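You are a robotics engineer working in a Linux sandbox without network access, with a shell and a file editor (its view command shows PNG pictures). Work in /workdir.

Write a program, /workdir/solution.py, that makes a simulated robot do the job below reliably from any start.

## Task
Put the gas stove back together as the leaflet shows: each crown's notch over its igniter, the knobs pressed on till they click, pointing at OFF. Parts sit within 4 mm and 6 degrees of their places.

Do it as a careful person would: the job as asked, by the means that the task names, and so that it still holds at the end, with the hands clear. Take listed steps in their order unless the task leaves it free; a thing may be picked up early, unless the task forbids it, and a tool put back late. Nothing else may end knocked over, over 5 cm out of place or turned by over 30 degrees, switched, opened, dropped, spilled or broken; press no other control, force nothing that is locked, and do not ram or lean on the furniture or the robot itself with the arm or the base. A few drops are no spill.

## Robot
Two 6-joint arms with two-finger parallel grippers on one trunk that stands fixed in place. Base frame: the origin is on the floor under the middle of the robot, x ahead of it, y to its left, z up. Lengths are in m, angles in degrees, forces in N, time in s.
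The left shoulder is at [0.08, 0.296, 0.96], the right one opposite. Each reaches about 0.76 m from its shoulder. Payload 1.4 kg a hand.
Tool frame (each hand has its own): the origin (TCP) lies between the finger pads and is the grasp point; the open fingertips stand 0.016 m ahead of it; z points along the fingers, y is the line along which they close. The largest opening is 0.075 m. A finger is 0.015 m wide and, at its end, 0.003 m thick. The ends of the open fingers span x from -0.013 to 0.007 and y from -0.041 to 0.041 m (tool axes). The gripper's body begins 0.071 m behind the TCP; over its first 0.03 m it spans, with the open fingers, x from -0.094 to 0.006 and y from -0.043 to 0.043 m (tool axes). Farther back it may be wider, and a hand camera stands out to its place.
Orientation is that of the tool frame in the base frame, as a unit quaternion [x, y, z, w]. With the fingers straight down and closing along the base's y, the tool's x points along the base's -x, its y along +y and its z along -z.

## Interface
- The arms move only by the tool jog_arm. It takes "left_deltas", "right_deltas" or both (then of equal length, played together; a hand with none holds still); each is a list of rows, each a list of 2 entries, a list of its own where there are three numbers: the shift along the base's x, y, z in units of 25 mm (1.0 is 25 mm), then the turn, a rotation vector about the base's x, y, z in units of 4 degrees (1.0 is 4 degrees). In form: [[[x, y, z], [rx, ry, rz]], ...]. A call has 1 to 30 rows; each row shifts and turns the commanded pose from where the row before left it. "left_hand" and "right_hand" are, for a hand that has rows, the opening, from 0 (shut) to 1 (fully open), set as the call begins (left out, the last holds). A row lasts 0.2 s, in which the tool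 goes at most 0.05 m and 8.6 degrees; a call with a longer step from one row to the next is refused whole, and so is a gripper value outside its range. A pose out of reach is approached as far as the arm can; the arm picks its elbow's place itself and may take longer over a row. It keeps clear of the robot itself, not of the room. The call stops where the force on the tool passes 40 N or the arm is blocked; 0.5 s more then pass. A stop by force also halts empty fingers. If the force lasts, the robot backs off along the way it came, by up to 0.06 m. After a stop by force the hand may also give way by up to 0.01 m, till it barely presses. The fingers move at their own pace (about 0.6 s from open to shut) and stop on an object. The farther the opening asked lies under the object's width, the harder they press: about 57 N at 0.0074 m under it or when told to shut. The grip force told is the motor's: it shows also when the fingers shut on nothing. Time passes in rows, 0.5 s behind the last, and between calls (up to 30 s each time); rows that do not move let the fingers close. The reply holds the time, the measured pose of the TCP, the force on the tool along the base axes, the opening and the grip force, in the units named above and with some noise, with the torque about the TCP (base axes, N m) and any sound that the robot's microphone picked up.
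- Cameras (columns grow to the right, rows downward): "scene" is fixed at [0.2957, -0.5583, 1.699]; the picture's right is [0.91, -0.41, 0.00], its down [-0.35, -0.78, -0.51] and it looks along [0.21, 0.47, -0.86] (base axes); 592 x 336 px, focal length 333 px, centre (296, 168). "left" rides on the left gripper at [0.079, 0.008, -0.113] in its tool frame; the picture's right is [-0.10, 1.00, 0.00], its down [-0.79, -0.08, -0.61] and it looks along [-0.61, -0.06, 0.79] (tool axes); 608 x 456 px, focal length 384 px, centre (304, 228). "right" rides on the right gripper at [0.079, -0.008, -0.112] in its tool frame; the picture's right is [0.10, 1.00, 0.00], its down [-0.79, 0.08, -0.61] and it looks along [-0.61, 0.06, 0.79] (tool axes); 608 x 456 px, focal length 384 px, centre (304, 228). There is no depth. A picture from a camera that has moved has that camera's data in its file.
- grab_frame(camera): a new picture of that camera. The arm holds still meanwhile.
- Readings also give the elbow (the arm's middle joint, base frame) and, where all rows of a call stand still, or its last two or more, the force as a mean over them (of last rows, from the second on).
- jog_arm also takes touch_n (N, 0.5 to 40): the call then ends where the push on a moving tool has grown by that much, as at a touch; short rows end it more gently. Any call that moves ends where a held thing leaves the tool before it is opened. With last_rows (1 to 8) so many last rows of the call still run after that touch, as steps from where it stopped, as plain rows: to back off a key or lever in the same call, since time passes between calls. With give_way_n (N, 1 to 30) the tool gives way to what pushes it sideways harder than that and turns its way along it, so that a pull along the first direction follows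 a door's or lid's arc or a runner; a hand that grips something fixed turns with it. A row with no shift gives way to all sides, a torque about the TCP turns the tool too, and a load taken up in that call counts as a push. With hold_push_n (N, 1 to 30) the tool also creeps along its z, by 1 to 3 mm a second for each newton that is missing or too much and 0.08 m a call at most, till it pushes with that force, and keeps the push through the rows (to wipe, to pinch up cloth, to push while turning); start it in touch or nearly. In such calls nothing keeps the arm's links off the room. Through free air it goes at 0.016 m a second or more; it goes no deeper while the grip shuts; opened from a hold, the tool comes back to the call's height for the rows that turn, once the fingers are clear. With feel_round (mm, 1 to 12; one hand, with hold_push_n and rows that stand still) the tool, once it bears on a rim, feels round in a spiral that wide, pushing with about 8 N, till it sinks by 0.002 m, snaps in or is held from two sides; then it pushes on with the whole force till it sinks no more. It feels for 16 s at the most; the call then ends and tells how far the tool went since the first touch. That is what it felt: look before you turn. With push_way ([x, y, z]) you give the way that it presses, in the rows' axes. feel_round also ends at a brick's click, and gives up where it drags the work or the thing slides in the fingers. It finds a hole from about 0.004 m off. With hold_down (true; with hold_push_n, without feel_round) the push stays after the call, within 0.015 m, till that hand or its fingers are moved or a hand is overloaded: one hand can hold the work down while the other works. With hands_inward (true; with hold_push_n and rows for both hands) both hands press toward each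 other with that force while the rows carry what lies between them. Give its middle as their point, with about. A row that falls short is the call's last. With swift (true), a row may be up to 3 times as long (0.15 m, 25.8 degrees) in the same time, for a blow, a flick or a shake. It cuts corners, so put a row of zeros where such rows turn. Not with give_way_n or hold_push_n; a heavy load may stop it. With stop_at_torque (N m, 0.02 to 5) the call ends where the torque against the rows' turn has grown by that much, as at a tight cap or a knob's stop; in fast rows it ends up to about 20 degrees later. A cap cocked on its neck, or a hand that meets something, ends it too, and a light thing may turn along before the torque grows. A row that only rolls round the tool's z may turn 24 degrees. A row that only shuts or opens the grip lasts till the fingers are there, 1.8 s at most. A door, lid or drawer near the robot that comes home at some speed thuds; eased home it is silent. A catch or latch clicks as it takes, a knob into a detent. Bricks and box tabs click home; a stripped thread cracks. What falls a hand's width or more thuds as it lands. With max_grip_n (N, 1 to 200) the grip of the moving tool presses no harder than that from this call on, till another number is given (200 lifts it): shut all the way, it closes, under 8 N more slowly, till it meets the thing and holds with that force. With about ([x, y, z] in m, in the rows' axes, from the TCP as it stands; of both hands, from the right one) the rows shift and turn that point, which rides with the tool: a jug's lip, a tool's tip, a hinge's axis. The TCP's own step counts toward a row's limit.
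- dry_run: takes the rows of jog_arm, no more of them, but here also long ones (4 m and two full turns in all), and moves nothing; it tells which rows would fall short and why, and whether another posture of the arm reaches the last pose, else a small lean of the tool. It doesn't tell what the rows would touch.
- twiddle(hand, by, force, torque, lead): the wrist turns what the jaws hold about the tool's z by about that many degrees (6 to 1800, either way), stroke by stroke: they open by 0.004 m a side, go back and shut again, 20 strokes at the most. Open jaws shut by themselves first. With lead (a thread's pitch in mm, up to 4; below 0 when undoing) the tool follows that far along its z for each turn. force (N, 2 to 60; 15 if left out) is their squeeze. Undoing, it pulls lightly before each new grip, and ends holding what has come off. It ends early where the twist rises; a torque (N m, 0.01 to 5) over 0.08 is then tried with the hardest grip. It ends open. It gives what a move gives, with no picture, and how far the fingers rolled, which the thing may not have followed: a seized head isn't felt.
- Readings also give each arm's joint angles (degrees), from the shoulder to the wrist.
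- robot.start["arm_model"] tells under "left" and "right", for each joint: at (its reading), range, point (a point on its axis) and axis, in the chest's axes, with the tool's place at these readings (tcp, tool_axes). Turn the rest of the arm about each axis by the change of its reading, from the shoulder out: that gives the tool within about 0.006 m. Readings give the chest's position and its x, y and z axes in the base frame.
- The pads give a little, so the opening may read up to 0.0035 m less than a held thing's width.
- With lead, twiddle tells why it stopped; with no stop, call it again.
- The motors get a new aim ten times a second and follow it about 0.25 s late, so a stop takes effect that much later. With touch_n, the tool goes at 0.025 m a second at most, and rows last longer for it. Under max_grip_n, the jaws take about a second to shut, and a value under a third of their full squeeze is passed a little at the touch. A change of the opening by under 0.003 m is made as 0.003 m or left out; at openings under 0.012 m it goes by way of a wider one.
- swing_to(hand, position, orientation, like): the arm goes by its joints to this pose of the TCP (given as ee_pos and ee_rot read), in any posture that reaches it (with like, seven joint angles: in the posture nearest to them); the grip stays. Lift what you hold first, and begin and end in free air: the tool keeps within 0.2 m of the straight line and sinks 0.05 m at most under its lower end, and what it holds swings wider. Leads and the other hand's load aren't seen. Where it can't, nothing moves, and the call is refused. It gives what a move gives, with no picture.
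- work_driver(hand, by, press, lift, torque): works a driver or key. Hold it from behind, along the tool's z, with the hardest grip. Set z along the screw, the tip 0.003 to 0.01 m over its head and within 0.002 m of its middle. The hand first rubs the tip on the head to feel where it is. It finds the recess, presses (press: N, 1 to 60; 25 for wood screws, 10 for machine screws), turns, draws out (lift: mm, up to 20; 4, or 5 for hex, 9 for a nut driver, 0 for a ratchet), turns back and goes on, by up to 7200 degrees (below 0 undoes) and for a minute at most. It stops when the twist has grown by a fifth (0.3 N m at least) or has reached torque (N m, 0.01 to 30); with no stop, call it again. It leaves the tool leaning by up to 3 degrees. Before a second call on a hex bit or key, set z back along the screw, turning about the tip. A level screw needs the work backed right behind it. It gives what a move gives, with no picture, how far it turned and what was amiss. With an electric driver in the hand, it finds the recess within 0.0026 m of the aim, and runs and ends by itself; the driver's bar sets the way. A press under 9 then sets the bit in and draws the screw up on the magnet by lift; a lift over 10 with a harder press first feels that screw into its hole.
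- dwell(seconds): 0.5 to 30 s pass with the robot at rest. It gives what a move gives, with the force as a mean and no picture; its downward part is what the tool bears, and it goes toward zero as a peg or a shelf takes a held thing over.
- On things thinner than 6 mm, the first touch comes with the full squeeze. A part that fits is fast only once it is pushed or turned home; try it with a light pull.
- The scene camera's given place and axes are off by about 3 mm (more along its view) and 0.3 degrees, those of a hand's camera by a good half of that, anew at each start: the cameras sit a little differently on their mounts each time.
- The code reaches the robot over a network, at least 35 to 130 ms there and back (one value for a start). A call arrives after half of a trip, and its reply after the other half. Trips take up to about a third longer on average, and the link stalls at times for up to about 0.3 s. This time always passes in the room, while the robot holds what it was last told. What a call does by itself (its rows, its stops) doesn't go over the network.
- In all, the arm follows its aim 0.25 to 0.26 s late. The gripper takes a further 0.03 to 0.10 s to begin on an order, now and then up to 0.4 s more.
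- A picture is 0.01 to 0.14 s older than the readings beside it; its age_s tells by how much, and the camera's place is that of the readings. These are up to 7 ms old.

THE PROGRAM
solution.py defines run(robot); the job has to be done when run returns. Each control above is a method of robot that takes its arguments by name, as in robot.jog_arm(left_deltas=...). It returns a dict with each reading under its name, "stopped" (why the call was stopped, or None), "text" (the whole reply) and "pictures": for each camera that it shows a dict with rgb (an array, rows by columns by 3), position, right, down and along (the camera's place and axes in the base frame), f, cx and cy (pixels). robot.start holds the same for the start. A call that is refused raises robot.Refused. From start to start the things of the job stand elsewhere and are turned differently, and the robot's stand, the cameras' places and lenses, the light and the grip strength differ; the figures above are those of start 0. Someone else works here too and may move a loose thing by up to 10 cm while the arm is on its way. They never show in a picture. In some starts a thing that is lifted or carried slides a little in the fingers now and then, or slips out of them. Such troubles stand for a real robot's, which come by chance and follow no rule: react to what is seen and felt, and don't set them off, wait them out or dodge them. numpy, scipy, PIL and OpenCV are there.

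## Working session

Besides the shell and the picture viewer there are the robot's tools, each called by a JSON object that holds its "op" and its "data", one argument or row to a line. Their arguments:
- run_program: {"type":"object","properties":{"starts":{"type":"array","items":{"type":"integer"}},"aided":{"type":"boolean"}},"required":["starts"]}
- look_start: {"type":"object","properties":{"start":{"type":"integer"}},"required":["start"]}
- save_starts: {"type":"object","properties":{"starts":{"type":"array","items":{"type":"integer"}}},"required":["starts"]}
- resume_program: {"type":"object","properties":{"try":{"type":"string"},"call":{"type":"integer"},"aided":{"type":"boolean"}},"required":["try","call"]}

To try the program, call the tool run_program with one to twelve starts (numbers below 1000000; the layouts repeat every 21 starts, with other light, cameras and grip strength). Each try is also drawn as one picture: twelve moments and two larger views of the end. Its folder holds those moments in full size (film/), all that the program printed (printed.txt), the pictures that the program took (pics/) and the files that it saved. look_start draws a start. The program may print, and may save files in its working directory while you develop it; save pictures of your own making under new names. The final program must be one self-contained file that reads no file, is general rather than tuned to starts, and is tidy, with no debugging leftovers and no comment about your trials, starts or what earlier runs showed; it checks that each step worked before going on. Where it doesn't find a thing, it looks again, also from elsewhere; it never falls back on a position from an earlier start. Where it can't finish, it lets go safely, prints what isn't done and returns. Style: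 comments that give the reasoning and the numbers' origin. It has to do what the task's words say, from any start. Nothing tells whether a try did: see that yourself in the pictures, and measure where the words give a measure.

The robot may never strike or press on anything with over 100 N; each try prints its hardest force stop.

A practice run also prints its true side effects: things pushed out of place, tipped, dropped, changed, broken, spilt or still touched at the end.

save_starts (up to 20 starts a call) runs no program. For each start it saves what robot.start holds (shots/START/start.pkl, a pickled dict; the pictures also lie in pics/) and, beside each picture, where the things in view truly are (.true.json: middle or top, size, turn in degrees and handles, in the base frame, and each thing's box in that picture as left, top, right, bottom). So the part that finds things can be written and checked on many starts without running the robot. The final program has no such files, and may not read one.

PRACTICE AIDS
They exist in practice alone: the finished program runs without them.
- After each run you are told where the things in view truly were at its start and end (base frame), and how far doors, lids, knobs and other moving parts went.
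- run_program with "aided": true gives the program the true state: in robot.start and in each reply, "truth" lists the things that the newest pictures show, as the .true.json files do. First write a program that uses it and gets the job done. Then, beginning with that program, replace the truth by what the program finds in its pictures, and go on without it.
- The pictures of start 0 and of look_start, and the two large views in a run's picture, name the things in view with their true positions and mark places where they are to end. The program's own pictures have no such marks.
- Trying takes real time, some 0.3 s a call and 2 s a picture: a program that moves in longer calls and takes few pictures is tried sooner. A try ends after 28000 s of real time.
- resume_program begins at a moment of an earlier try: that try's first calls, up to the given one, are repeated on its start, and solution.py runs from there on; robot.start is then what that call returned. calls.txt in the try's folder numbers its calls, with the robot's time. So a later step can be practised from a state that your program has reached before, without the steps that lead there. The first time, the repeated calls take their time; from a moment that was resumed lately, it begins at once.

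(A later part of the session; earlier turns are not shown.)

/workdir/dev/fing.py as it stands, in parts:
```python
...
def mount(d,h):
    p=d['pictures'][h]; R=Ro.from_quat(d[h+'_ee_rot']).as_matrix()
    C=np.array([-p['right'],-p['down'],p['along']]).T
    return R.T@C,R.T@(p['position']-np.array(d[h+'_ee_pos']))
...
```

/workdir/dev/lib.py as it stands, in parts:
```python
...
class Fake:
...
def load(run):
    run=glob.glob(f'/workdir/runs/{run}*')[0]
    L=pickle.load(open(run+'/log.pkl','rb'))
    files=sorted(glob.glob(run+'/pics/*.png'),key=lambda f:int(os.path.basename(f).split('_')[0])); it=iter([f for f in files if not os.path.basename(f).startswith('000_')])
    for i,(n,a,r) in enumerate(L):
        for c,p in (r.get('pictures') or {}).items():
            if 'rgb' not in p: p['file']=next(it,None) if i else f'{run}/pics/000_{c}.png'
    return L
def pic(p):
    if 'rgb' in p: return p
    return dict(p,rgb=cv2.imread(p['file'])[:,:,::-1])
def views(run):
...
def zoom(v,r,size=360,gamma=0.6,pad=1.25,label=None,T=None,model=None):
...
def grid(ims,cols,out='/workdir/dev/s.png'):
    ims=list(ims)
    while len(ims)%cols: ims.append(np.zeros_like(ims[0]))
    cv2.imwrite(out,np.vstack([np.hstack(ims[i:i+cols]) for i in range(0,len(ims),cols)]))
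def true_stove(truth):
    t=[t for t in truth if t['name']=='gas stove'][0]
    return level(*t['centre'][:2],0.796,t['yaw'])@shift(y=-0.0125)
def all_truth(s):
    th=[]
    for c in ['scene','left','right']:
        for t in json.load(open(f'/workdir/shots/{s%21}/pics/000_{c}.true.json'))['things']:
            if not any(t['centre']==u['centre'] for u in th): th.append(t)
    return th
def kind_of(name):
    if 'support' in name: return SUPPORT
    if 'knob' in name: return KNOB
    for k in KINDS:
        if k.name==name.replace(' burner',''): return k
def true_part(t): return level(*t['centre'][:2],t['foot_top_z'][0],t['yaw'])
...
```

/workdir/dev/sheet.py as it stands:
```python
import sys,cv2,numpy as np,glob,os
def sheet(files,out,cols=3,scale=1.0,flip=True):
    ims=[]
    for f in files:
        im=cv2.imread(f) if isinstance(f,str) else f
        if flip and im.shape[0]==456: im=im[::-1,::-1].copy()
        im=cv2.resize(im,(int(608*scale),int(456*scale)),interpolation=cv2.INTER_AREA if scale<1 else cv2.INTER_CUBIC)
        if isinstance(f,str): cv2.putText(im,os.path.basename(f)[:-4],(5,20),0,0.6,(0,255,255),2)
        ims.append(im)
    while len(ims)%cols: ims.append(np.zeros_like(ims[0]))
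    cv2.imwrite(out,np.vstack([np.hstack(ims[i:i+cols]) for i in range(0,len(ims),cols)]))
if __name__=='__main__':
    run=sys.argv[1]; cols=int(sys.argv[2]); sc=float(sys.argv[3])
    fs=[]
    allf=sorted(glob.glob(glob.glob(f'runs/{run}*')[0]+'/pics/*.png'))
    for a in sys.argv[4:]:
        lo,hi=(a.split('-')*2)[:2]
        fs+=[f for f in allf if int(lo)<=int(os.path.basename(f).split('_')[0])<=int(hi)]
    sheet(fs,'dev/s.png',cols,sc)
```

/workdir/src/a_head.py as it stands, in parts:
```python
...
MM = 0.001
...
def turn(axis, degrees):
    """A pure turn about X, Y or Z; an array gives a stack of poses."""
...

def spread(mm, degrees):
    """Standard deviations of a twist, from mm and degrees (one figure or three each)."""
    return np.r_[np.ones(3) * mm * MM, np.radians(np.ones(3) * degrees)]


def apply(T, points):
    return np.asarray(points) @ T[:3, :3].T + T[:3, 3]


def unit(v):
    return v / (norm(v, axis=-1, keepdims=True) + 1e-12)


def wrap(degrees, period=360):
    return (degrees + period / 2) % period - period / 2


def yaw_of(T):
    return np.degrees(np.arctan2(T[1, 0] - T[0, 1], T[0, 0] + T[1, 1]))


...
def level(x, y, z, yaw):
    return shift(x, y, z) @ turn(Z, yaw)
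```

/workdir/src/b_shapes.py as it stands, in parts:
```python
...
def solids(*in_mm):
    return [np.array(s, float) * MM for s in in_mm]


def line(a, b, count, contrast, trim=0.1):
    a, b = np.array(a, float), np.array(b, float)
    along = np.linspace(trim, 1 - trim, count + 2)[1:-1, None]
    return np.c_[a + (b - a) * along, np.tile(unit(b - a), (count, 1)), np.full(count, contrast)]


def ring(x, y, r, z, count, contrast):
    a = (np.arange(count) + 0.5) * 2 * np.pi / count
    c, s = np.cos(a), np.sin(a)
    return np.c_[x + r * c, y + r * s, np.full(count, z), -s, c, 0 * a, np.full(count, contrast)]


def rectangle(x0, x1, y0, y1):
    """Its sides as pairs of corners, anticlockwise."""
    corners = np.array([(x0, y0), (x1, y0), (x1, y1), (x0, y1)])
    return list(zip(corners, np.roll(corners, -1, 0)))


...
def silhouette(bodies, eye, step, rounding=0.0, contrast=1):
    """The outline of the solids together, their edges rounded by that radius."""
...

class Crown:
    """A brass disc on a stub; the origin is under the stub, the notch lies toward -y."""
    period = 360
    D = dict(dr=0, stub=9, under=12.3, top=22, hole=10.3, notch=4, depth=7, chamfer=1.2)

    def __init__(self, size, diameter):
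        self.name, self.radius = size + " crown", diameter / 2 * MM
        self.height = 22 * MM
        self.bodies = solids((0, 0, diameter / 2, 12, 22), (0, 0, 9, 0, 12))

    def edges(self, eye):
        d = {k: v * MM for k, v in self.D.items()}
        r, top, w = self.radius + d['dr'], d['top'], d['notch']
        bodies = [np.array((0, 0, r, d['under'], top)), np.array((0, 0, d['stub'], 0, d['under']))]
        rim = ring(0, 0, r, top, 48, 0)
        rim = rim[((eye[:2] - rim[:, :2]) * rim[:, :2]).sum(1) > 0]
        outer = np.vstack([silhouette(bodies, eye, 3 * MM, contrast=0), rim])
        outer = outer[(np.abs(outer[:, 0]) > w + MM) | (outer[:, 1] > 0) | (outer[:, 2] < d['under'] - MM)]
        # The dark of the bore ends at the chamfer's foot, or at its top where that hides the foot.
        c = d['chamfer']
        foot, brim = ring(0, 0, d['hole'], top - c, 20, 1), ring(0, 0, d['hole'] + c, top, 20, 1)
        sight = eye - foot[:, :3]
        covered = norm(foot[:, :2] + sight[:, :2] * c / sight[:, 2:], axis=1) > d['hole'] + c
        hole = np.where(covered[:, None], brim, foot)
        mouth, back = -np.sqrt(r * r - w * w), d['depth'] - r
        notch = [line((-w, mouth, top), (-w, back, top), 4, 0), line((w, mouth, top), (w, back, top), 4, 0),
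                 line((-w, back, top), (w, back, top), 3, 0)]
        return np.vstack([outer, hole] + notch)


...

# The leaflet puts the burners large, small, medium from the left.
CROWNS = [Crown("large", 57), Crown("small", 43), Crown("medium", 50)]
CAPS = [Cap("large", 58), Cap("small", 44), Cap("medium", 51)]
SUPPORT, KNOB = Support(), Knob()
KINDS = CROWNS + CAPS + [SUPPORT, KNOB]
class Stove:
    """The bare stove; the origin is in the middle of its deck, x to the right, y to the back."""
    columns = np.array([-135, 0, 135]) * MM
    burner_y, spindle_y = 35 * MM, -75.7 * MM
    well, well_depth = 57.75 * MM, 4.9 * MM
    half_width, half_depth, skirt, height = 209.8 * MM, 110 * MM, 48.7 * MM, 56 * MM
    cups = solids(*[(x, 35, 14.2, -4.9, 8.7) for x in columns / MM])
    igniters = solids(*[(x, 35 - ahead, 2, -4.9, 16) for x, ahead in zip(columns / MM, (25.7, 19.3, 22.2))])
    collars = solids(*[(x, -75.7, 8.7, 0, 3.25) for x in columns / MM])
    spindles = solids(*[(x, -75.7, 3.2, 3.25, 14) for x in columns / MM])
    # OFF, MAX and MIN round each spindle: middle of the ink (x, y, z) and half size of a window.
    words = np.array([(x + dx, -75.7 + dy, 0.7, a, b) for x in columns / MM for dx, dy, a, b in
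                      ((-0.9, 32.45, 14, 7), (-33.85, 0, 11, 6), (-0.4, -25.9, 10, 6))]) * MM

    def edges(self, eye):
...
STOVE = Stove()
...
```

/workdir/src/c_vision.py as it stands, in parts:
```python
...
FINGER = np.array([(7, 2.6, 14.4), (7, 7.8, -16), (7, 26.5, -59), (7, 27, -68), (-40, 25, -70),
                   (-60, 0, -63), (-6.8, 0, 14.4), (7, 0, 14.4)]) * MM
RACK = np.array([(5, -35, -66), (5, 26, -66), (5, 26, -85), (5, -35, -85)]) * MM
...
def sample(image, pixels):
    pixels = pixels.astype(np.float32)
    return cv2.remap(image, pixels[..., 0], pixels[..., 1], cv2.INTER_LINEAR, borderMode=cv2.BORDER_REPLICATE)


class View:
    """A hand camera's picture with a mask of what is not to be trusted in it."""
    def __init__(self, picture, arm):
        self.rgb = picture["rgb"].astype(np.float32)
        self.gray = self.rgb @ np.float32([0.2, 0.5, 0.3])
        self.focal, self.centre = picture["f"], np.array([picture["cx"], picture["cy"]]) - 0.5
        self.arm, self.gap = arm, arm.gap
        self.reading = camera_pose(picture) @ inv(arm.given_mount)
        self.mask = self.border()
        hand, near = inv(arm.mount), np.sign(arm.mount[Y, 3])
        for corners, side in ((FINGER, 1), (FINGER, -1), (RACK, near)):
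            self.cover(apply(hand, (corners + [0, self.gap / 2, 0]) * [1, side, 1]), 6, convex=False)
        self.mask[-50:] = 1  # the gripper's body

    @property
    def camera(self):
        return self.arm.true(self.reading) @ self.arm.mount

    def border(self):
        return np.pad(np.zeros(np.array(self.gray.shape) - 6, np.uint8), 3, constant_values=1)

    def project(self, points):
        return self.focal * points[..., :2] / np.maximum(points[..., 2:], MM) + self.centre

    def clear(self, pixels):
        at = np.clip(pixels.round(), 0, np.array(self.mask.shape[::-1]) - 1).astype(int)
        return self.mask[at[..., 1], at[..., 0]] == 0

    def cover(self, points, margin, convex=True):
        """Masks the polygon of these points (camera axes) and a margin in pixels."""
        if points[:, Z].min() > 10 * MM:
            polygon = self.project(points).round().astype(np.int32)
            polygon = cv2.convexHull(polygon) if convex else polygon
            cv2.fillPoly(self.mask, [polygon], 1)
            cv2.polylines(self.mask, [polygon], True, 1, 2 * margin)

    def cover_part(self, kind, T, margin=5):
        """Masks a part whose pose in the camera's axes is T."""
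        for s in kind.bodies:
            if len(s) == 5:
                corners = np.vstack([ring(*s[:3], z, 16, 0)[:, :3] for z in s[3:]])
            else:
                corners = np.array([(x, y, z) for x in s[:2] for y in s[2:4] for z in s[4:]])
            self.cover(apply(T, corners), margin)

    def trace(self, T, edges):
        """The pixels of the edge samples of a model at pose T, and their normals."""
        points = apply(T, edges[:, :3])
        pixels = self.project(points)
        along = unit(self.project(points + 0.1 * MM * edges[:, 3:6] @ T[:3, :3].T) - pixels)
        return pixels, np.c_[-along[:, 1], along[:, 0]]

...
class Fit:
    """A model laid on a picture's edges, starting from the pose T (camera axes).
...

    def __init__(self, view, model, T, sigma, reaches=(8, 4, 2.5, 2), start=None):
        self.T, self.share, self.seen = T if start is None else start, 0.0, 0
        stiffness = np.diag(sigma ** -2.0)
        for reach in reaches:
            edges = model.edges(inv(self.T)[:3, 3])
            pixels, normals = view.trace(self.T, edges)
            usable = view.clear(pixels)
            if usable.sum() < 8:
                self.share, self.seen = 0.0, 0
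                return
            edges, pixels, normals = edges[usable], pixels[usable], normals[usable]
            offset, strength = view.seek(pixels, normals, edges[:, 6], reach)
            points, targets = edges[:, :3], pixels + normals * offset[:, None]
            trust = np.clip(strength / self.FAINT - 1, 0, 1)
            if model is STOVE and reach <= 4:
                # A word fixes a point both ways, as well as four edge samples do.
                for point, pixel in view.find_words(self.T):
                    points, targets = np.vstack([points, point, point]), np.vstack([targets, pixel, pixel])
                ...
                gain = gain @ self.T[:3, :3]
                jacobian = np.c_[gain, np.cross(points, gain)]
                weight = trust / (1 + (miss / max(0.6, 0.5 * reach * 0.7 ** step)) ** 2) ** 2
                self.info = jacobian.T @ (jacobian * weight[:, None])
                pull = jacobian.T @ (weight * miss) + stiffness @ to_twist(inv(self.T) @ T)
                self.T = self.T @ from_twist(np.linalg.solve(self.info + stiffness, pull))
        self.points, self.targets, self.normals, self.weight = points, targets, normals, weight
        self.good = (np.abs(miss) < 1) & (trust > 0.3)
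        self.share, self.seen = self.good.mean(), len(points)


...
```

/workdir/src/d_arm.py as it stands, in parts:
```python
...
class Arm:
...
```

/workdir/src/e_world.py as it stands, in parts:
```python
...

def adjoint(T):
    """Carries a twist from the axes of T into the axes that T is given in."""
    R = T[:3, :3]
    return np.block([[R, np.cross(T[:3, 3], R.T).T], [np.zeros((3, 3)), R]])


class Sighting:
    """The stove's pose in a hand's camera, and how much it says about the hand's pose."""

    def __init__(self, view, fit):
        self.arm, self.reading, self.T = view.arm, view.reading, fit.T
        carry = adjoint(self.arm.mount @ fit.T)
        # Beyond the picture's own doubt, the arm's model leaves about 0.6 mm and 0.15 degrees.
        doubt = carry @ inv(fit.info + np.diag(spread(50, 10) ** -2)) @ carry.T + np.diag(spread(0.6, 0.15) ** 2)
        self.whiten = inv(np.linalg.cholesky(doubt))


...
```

```bash
cd /workdir; python3 - <<'E'
s=open('src/b_shapes.py').read()
a=s.index("class Crown:"); b=s.index("# The leaflet puts")
s=s[:a]+'''# The parts' sizes are measured from close-ups. Every origin lies under the part's middle.
#   bodies    the solids it is made of
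#   rims      circles (radius, height) that give it away in a picture
#   mark      points on its top that show which way it is turned, and points on both sides of them
#   period    the turn after which it looks the same (0: any)
#   seat      y and z of its origin on the stove, entry: how far above that it can first touch
#   ways      headings of the hand (about the part's z, from its x) from which it can be gripped
#   tip       where the fingertips go: how far short of its middle, and how high
#   width     what lies between the fingers then

class Crown:
    """A brass disc on a stub that goes into the burner's cup; its notch lies toward -y."""
    period, height = 360, 22 * MM
    stub, under, bore, chamfer, notch, notch_depth = 9 * MM, 12.5 * MM, 10.6 * MM, 1.0 * MM, 4 * MM, 7.3 * MM
    seat, entry, tip = (35 * MM, -3.7 * MM), 12.5 * MM, (0, 7 * MM)
    # Not with a pad on the notch.
    ways = [way for way in range(0, 360, 10) if abs(wrap(way, 180)) > 25]

    def __init__(self, size, diameter):
        self.name, self.radius, self.width = size + " crown", diameter / 2 * MM, diameter * MM
        self.rims = [(self.radius, self.height), (self.bore, self.height)]
        self.mark = np.array([[(x + dx, depth * MM - self.radius - x * x / self.width, self.height)
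                               for dx in (-MM, MM) for depth in (2.5, 4, 5.5)] for x in (0, -7 * MM, 7 * MM)])

    @property
    def bodies(self):
        return [np.array((0, 0, self.radius, self.under, self.height)), np.array((0, 0, self.stub, 0, self.under))]

    def edges(self, eye):
        r, top, w, c = self.radius, self.height, self.notch, self.chamfer
        # Brass may be brighter or darker than what lies behind it, so any contrast will do.
        rim = ring(0, 0, r, top, 48, 0)
        rim = rim[((eye[:2] - rim[:, :2]) * rim[:, :2]).sum(1) > 0]
        outer = np.vstack([silhouette(self.bodies, eye, 3 * MM, contrast=0), rim])
        outer = outer[(np.abs(outer[:, X]) > w + MM) | (outer[:, Y] > 0) | (outer[:, Z] < self.under - MM)]
        # The dark of the bore ends at the chamfer's foot, or at its brim where that hides the foot.
        foot, brim = ring(0, 0, self.bore, top - c, 20, 1), ring(0, 0, self.bore + c, top, 20, 1)
        sight = eye - foot[:, :3]
        covered = norm(foot[:, :2] + sight[:, :2] * c / sight[:, Z:], axis=1) > self.bore + c
        mouth, back = -np.sqrt(r * r - w * w), self.notch_depth - r
        return np.vstack([outer, np.where(covered[:, None], brim, foot), line((-w, back, top), (w, back, top), 3, 0)]
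                         + [line((x, mouth, top), (x, back, top), 4, 0) for x in (-w, w)])


class Cap:
    """A black disc on a stub that goes into the crown's bore."""
    period, height, mark = 0, 13 * MM, None
    stub, under, rounding = 9 * MM, 7.3 * MM, 1.5 * MM
    seat, entry, tip = (35 * MM, 11 * MM), 7.3 * MM, (0, 4.5 * MM)
    ways = list(range(0, 360, 10))

    def __init__(self, size, diameter):
        self.name, self.radius, self.width = size + " cap", diameter / 2 * MM, diameter * MM
        self.rims = [(self.radius, 10 * MM)]

    @property
    def bodies(self):
        return [np.array((0, 0, self.radius, self.under, self.height)), np.array((0, 0, self.stub, 0, self.under + 3 * MM))]

    def edges(self, eye):
        return silhouette(self.bodies, eye, 3 * MM, self.rounding)


class Support:
    """A square frame that lies in the burner's well, with four posts and four prongs."""
    name, period, radius, height, mark, rims = "pan support", 90, 79 * MM, 43.3 * MM, None, None
    outer, inner, frame, bar, under, reach = 55.6 * MM, 49.9 * MM, 8.2 * MM, 2.8 * MM, 33.3 * MM, 18.2 * MM
    seat, entry, tip, width = (35 * MM, -4.9 * MM), 4.9 * MM, (30 * MM, 32 * MM), 6 * MM
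    ways = [0, 90, 180, 270]  # by the nearest prong

    @property
    def bodies(self):
        a, b, w = self.inner, self.outer, self.bar
        one = [(-b, b, a, b, 0, self.frame), (-w, w, a, b, 0, self.height), (-w, w, self.reach, b, self.under, self.height)]
        two = one + [(x0, x1, -y1, -y0, z0, z1) for x0, x1, y0, y1, z0, z1 in one]
        return list(np.array(two + [(y0, y1, x0, x1, z0, z1) for x0, x1, y0, y1, z0, z1 in two]))

    def edges(self, eye):
        return silhouette(self.bodies, eye, 7 * MM)


class Knob:
    """A black skirt with a ridge; the white pointer on the ridge lies toward +y."""
    name, period, radius, height = "knob", 360, 17.8 * MM, 22 * MM
    skirt, half, length, rounding = 6.5 * MM, 5.4 * MM, 16 * MM, 0.8 * MM
    pointer, pointer_from, pointer_to = 1.6 * MM, 0.8 * MM, 14.7 * MM
    rims = [(radius, 3 * MM)]
    mark = np.array([[(x, y, 22) for y in (4, 6, 8, 10, 12)] for x in (0, -3.6, 3.6)]) * MM
    seat, entry, tip, width = (-75.7 * MM, 3.3 * MM), 10.7 * MM, (0, 9.5 * MM), 11 * MM
    ways = [90, 270]  # by the ridge

    @property
    def bodies(self):
        return [np.array((0, 0, self.radius, 0, self.skirt)),
                np.array((-self.half, self.half, -self.length, self.length, MM, self.height))]

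    def edges(self, eye):
        pointer = [line((*a, self.height), (*b, self.height), 1 + int(norm(b - a) / (2.5 * MM)), -1)
                   for a, b in rectangle(-self.pointer, self.pointer, self.pointer_from, self.pointer_to)]
        return np.vstack([silhouette(self.bodies, eye, 2.5 * MM, self.rounding)] + pointer)


'''+s[b:]
s=s.replace('[Crown("large", 57), Crown("small", 43), Crown("medium", 50)]','[Crown("large", 58), Crown("small", 44), Crown("medium", 51)]')
s=s.replace('[Cap("large", 58), Cap("small", 44), Cap("medium", 51)]','[Cap("large", 56.3), Cap("small", 42.3), Cap("medium", 49.3)]')
s=s.replace("209.8 * MM, 110 * MM, 48.7 * MM, 56 * MM","209.8 * MM, 110 * MM, 48.7 * MM, 57 * MM")
s=s.replace('''def line(a, b,''','''def corners(s):
    """Points whose hull is the solid."""
    if len(s) == 5:
        return np.vstack([ring(*s[:3], z, 16, 0)[:, :3] for z in s[3:]])
    return np.array([(x, y, z) for x in s[:2] for y in s[2:4] for z in s[4:]])


def line(a, b,''',1)
s=s.replace('''    corners = np.array([(x0, y0), (x1, y0), (x1, y1), (x0, y1)])
    return list(zip(corners, np.roll(corners, -1, 0)))''','''    points = np.array([(x0, y0), (x1, y0), (x1, y1), (x0, y1)])
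    return list(zip(points, np.roll(points, -1, 0)))''')
s=s.replace('''    cups = solids(''','''    body = solids((-210, 210, -110, 111, -57, 0))
    cups = solids(''',1)
open('src/b_shapes.py','w').write(s)

s=open('src/c_vision.py').read()
a=s.index("    def cover_part("); b=s.index("    def trace(")
s=s[:a]+'''    def cover_solids(self, bodies, T, margin=5):
        """Masks solids whose pose in the camera's axes is T."""
        for s in bodies:
            self.cover(apply(T, corners(s)), margin)

'''+s[b:]
s=s.replace("""        self.mask = self.border()
        hand, near = inv(arm.mount), np.sign(arm.mount[Y, 3])
        for corners, side in ((FINGER, 1), (FINGER, -1), (RACK, near)):
            self.cover(apply(hand, (corners + [0, self.gap / 2, 0]) * [1, side, 1]), 6, convex=False)
        self.mask[-50:] = 1  # the gripper's body
""","""        self.unmask()
""")
s=s.replace('''    def border(self):
        return np.pad(np.zeros(np.array(self.gray.shape) - 6, np.uint8), 3, constant_values=1)
''','''    def unmask(self, fingers_too=False):
        """Leaves only the picture's border and the hand masked."""
        self.mask = np.pad(np.zeros(np.array(self.gray.shape) - 6, np.uint8), 3, constant_values=1)
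        self.mask[-50:] = 1  # the gripper's body
        if not fingers_too:
            hand, near = inv(self.arm.mount), np.sign(self.arm.mount[Y, 3])
            for outline, side in ((FINGER, 1), (FINGER, -1), (RACK, near)):
                self.cover(apply(hand, (outline + [0, self.gap / 2, 0]) * [1, side, 1]), 4, convex=False)
''')
s=s.replace("def __init__(self, view, model, T, sigma, reaches=(8, 4, 2.5, 2), start=None):","def __init__(self, view, model, T, sigma, reaches=(8, 4, 2.5, 2), start=None, axes=np.eye(4)):")
s=s.replace("        stiffness = np.diag(sigma ** -2.0)\n","        stiffness = adjoint(axes).T @ np.diag(sigma ** -2.0) @ adjoint(axes)\n")
s=s.replace("""        self.share, self.seen = self.good.mean(), len(points)
""","""        self.share, self.seen, self.in_view = self.good.mean(), len(points), usable.mean()
""").replace("self.T, self.share, self.seen = T if start is None else start, 0.0, 0","self.T, self.share, self.seen, self.in_view = T if start is None else start, 0.0, 0, 0.0").replace("                self.share, self.seen = 0.0, 0\n","")
s+='''def turns_of(view, kind, T):
    """The likeliest two turns about its z of a part at T, by how its mark stands out."""
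    if kind.mark is None:
        return [T]
    turned = T @ turn(Z, np.arange(0, 360, 2))
    points = np.einsum("tij,knj->tkni", turned[:, :3, :3], kind.mark) + T[:3, 3]
    pixels = view.project(points).reshape(len(turned), -1, 2)
    colour = np.log(sample(view.rgb, pixels) + 25).reshape(points.shape)
    score = norm(colour[:, 1:] - colour[:, :1], axis=-1).mean(2).min(1) * view.clear(pixels).all(1)
    score = gaussian_filter1d(score, 1.5, mode="wrap")
    peaks = np.flatnonzero((score > np.roll(score, 1)) & (score >= np.roll(score, -1)))
    return [turned[k] for k in sorted(peaks, key=lambda k: -score[k])[:2] if score[k] > 0.5 * score.max()] or [T]


def fit_standing(view, kind, T, doubt=4):
    """Fits a part that stands upright near T (base frame, doubt in mm), whichever way it is turned."""
    sigma = spread((doubt, doubt, 2), (0.4, 0.4, 8))
    T = inv(view.camera) @ T
    scale = view.focal * MM / T[Z, 3]  # pixels for a millimetre
    fit = Fit(view, kind, T, sigma, (max(4, doubt * scale), 4, 2.5))
    fits = [Fit(view, kind, T @ turn(Z, yaw_of(inv(T) @ start)), sigma, (4, 2.5, 2), start)
            for start in turns_of(view, kind, fit.T)]
    return max(fits, key=lambda fit: fit.share)


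class Overhead:
    """The picture redrawn from above on level planes, to search for parts standing at one height."""
    CELL, CELLS = 1.5 * MM, 480

    def __init__(self, view, floor):
        self.view, self.floor, self.camera, self.fields = view, floor, view.camera, {}
        ahead = unit(self.camera[:2, Z] - self.camera[:2, Y])
        self.origin = self.camera[:2, 3] + 0.27 * ahead - self.CELL * self.CELLS / 2

    def field(self, height):
        """Each cell's edge as a complex number: twice its direction, of size up to 1; and where it is seen."""
        if height not in self.fields:
            xs, ys = np.meshgrid(*(self.origin[:, None] + self.CELL * np.arange(self.CELLS)))
            points = apply(inv(self.camera), np.stack([xs, ys, np.full_like(xs, self.floor + height)], -1))
            pixels = self.view.project(points)
            # Farther off than 2.2 times the camera's height the view is too flat to tell anything.
            seen = self.view.clear(pixels) & (norm(points, axis=-1) < 2.2 * (self.camera[Z, 3] - self.floor))
            smooth = cv2.GaussianBlur(np.log(sample(self.view.rgb, pixels) + 25), (0, 0), 0.8)
            slope = (cv2.Sobel(smooth, -1, 1, 0) + 1j * cv2.Sobel(smooth, -1, 0, 1)) / 8
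            edge = (slope ** 2).mean(2) / ((np.abs(slope) ** 2).mean(2) + 0.03 ** 2) * seen
            self.fields[height] = edge, seen.astype(np.float32)
        return self.fields[height]

    def match(self, edges):
        """How well level edge samples fit at each cell, from -1 to 1."""
        total = weight = 0
        for height in np.unique(edges[:, Z]):
            own, (edge, seen) = edges[edges[:, Z] == height], self.field(height)
            size = int(np.abs(own[:, :2]).max() / self.CELL) + 2
            kernel = np.zeros((2 * size + 1,) * 2, np.complex64)
            columns, rows = (own[:, :2] / self.CELL).round().astype(int).T + size
            np.add.at(kernel, (rows, columns), -(own[:, 3] + 1j * own[:, 4]) ** 2)
            correlate = lambda image, part: cv2.filter2D(np.float32(image), -1, np.float32(part), borderType=cv2.BORDER_CONSTANT)
            total = total + correlate(edge.real, kernel.real) + correlate(edge.imag, kernel.imag)
            weight = weight + correlate(seen, np.abs(kernel))
        return total / np.maximum(weight, 0.75 * len(edges))

    def candidates(self, kind, count=5):
        """Poses (base frame) at which the outline of this kind of part shows best."""
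        if kind.rims:
            yaws, shapes = [0], [np.vstack([ring(0, 0, r, z, int(4000 * r), 0) for r, z in kind.rims])]
        else:
            yaws = np.arange(0, kind.period, 5)
            sides = np.vstack([line((*a, kind.frame / 2), (*b, kind.frame / 2), 50, 0, 0)
                               for half in (kind.inner - MM, kind.outer + MM) for a, b in rectangle(-half, half, -half, half)])
            shapes = [np.c_[apply(turn(Z, yaw), sides[:, :3]), apply(turn(Z, yaw), sides[:, 3:6])] for yaw in yaws]
        scores = np.array([self.match(shape) for shape in shapes])
        best = scores.max(0)
        rows, columns = np.nonzero((best == cv2.dilate(best, np.ones((21, 21)))) & (best > 0.25))
        order = np.argsort(-best[rows, columns])[:count]
        return [level(*(self.origin + self.CELL * np.array([c, r])), self.floor, yaws[scores[:, r, c].argmax()])
                for r, c in zip(rows[order], columns[order])]


'''
open('src/c_vision.py','w').write(s)
s=open('src/e_world.py').read()
a=s.index("def adjoint"); b=s.index("class Sighting")
adj=s[a:b]; s=s[:a]+s[b:]
open('src/e_world.py','w').write(s)
s=open('src/a_head.py').read()
s=s.replace("def spread(",adj+"def spread(")
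open('src/a_head.py','w').write(s)
E
cat > dev/u9.py <<'E'
exec(open('/workdir/dev/lib.py').read())
rows=[];t0=time.time();n=0;miss=[];ims=[]
for s in (0,1,8):
    L,arms,V=views(f'008_start{s}'); N=pickle.load(open(f'runs/008_start{s}/notes.pkl','rb'))
    _,S,E=N[0]
    for A,e in zip(arms.values(),E): A.errors=e
    W=S@inv(true_stove(all_truth(s))); TR=[(kind_of(t['name']),W@true_part(t)) for t in all_truth(s) if kind_of(t['name'])]
    V=[View(pic(L[0][2]['pictures'][h]),Arm(Fake(dict(L[0][2],pictures={c:pic(p) for c,p in L[0][2]['pictures'].items()})),h)) for h in arms]+V[:9]
    for v in V:
        v.arm.errors=arms[v.arm.name].errors
        v.cover_solids(STOVE.body,inv(v.camera)@S); O=Overhead(v,S[2,3]-0.057); n+=1
        for k in KINDS:
            for T in O.candidates(k):
                f=fit_standing(v,k,T)
                if not f.seen: continue
                P=v.camera@f.T; d=[norm((P-Q)[:2,3]) for _,Q in TR]; j=np.argmin(d)
                ok=TR[j][0] is k and d[j]<0.012
                rows.append((k.name,ok,TR[j][0].name if d[j]<0.03 else '-',f.share,f.in_view,(P[2,3]-O.floor)*1000,d[j]*1000,wrap(yaw_of(P)-yaw_of(TR[j][1]),k.period) if k.period else 0,norm(f.T[:3,3])))
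                if not ok and f.share>0.6 or ok and (f.share<0.6 or abs(rows[-1][7])>8): ims.append(zoom(v,f,180,label='%s %.2f'%(k.name,f.share)+('' if ok else '!')))
print((time.time()-t0)/n)
for k in KINDS:
    g=np.array([r[3:] for r in rows if r[0]==k.name and r[1]]); b=sorted([(round(float(r[3]),2),round(float(r[4]),1),round(r[5]),r[2]) for r in rows if r[0]==k.name and not r[1]])[::-1]
    print(k.name,len(g),'share',np.percentile(g[:,0],[0,25,50]).round(2),'z',np.percentile(g[:,2],[0,50,100]).round(1),'d',np.percentile(g[:,3],[50,100]).round(1),'yaw',np.percentile(np.abs(g[:,4]),[50,90,100]).round(1),'\n     false',len(b),b[:4])
grid(ims[:30],10)
E
python3 dev/u9.py
```

```text
2.003856593912298
large crown 2 share [0.79 0.82 0.85] z [-0.   0.1  0.2] d [1.1 1.6] yaw [36.  64.7 71.9] 
     false 72 [(0.66, 0.5, 0, 'medium crown'), (0.6, 1.0, 0, '-'), (0.59, 1.0, 1, '-'), (0.54, 1.0, 0, '-')]Traceback (most recent call last):
  File "/workdir/dev/u9.py", line 23, in <module>
    print(k.name,len(g),'share',np.percentile(g[:,0],[0,25,50]).round(2),'z',np.percentile(g[:,2],[0,50,100]).round(1),'d',np.percentile(g[:,3],[50,100]).round(1),'yaw',np.percentile(np.abs(g[:,4]),[50,90,100]).round(1),'\n     false',len(b),b[:4])
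                                              ~^^^^^
IndexError: too many indices for array: array is 1-dimensional, but 2 were indexed
```

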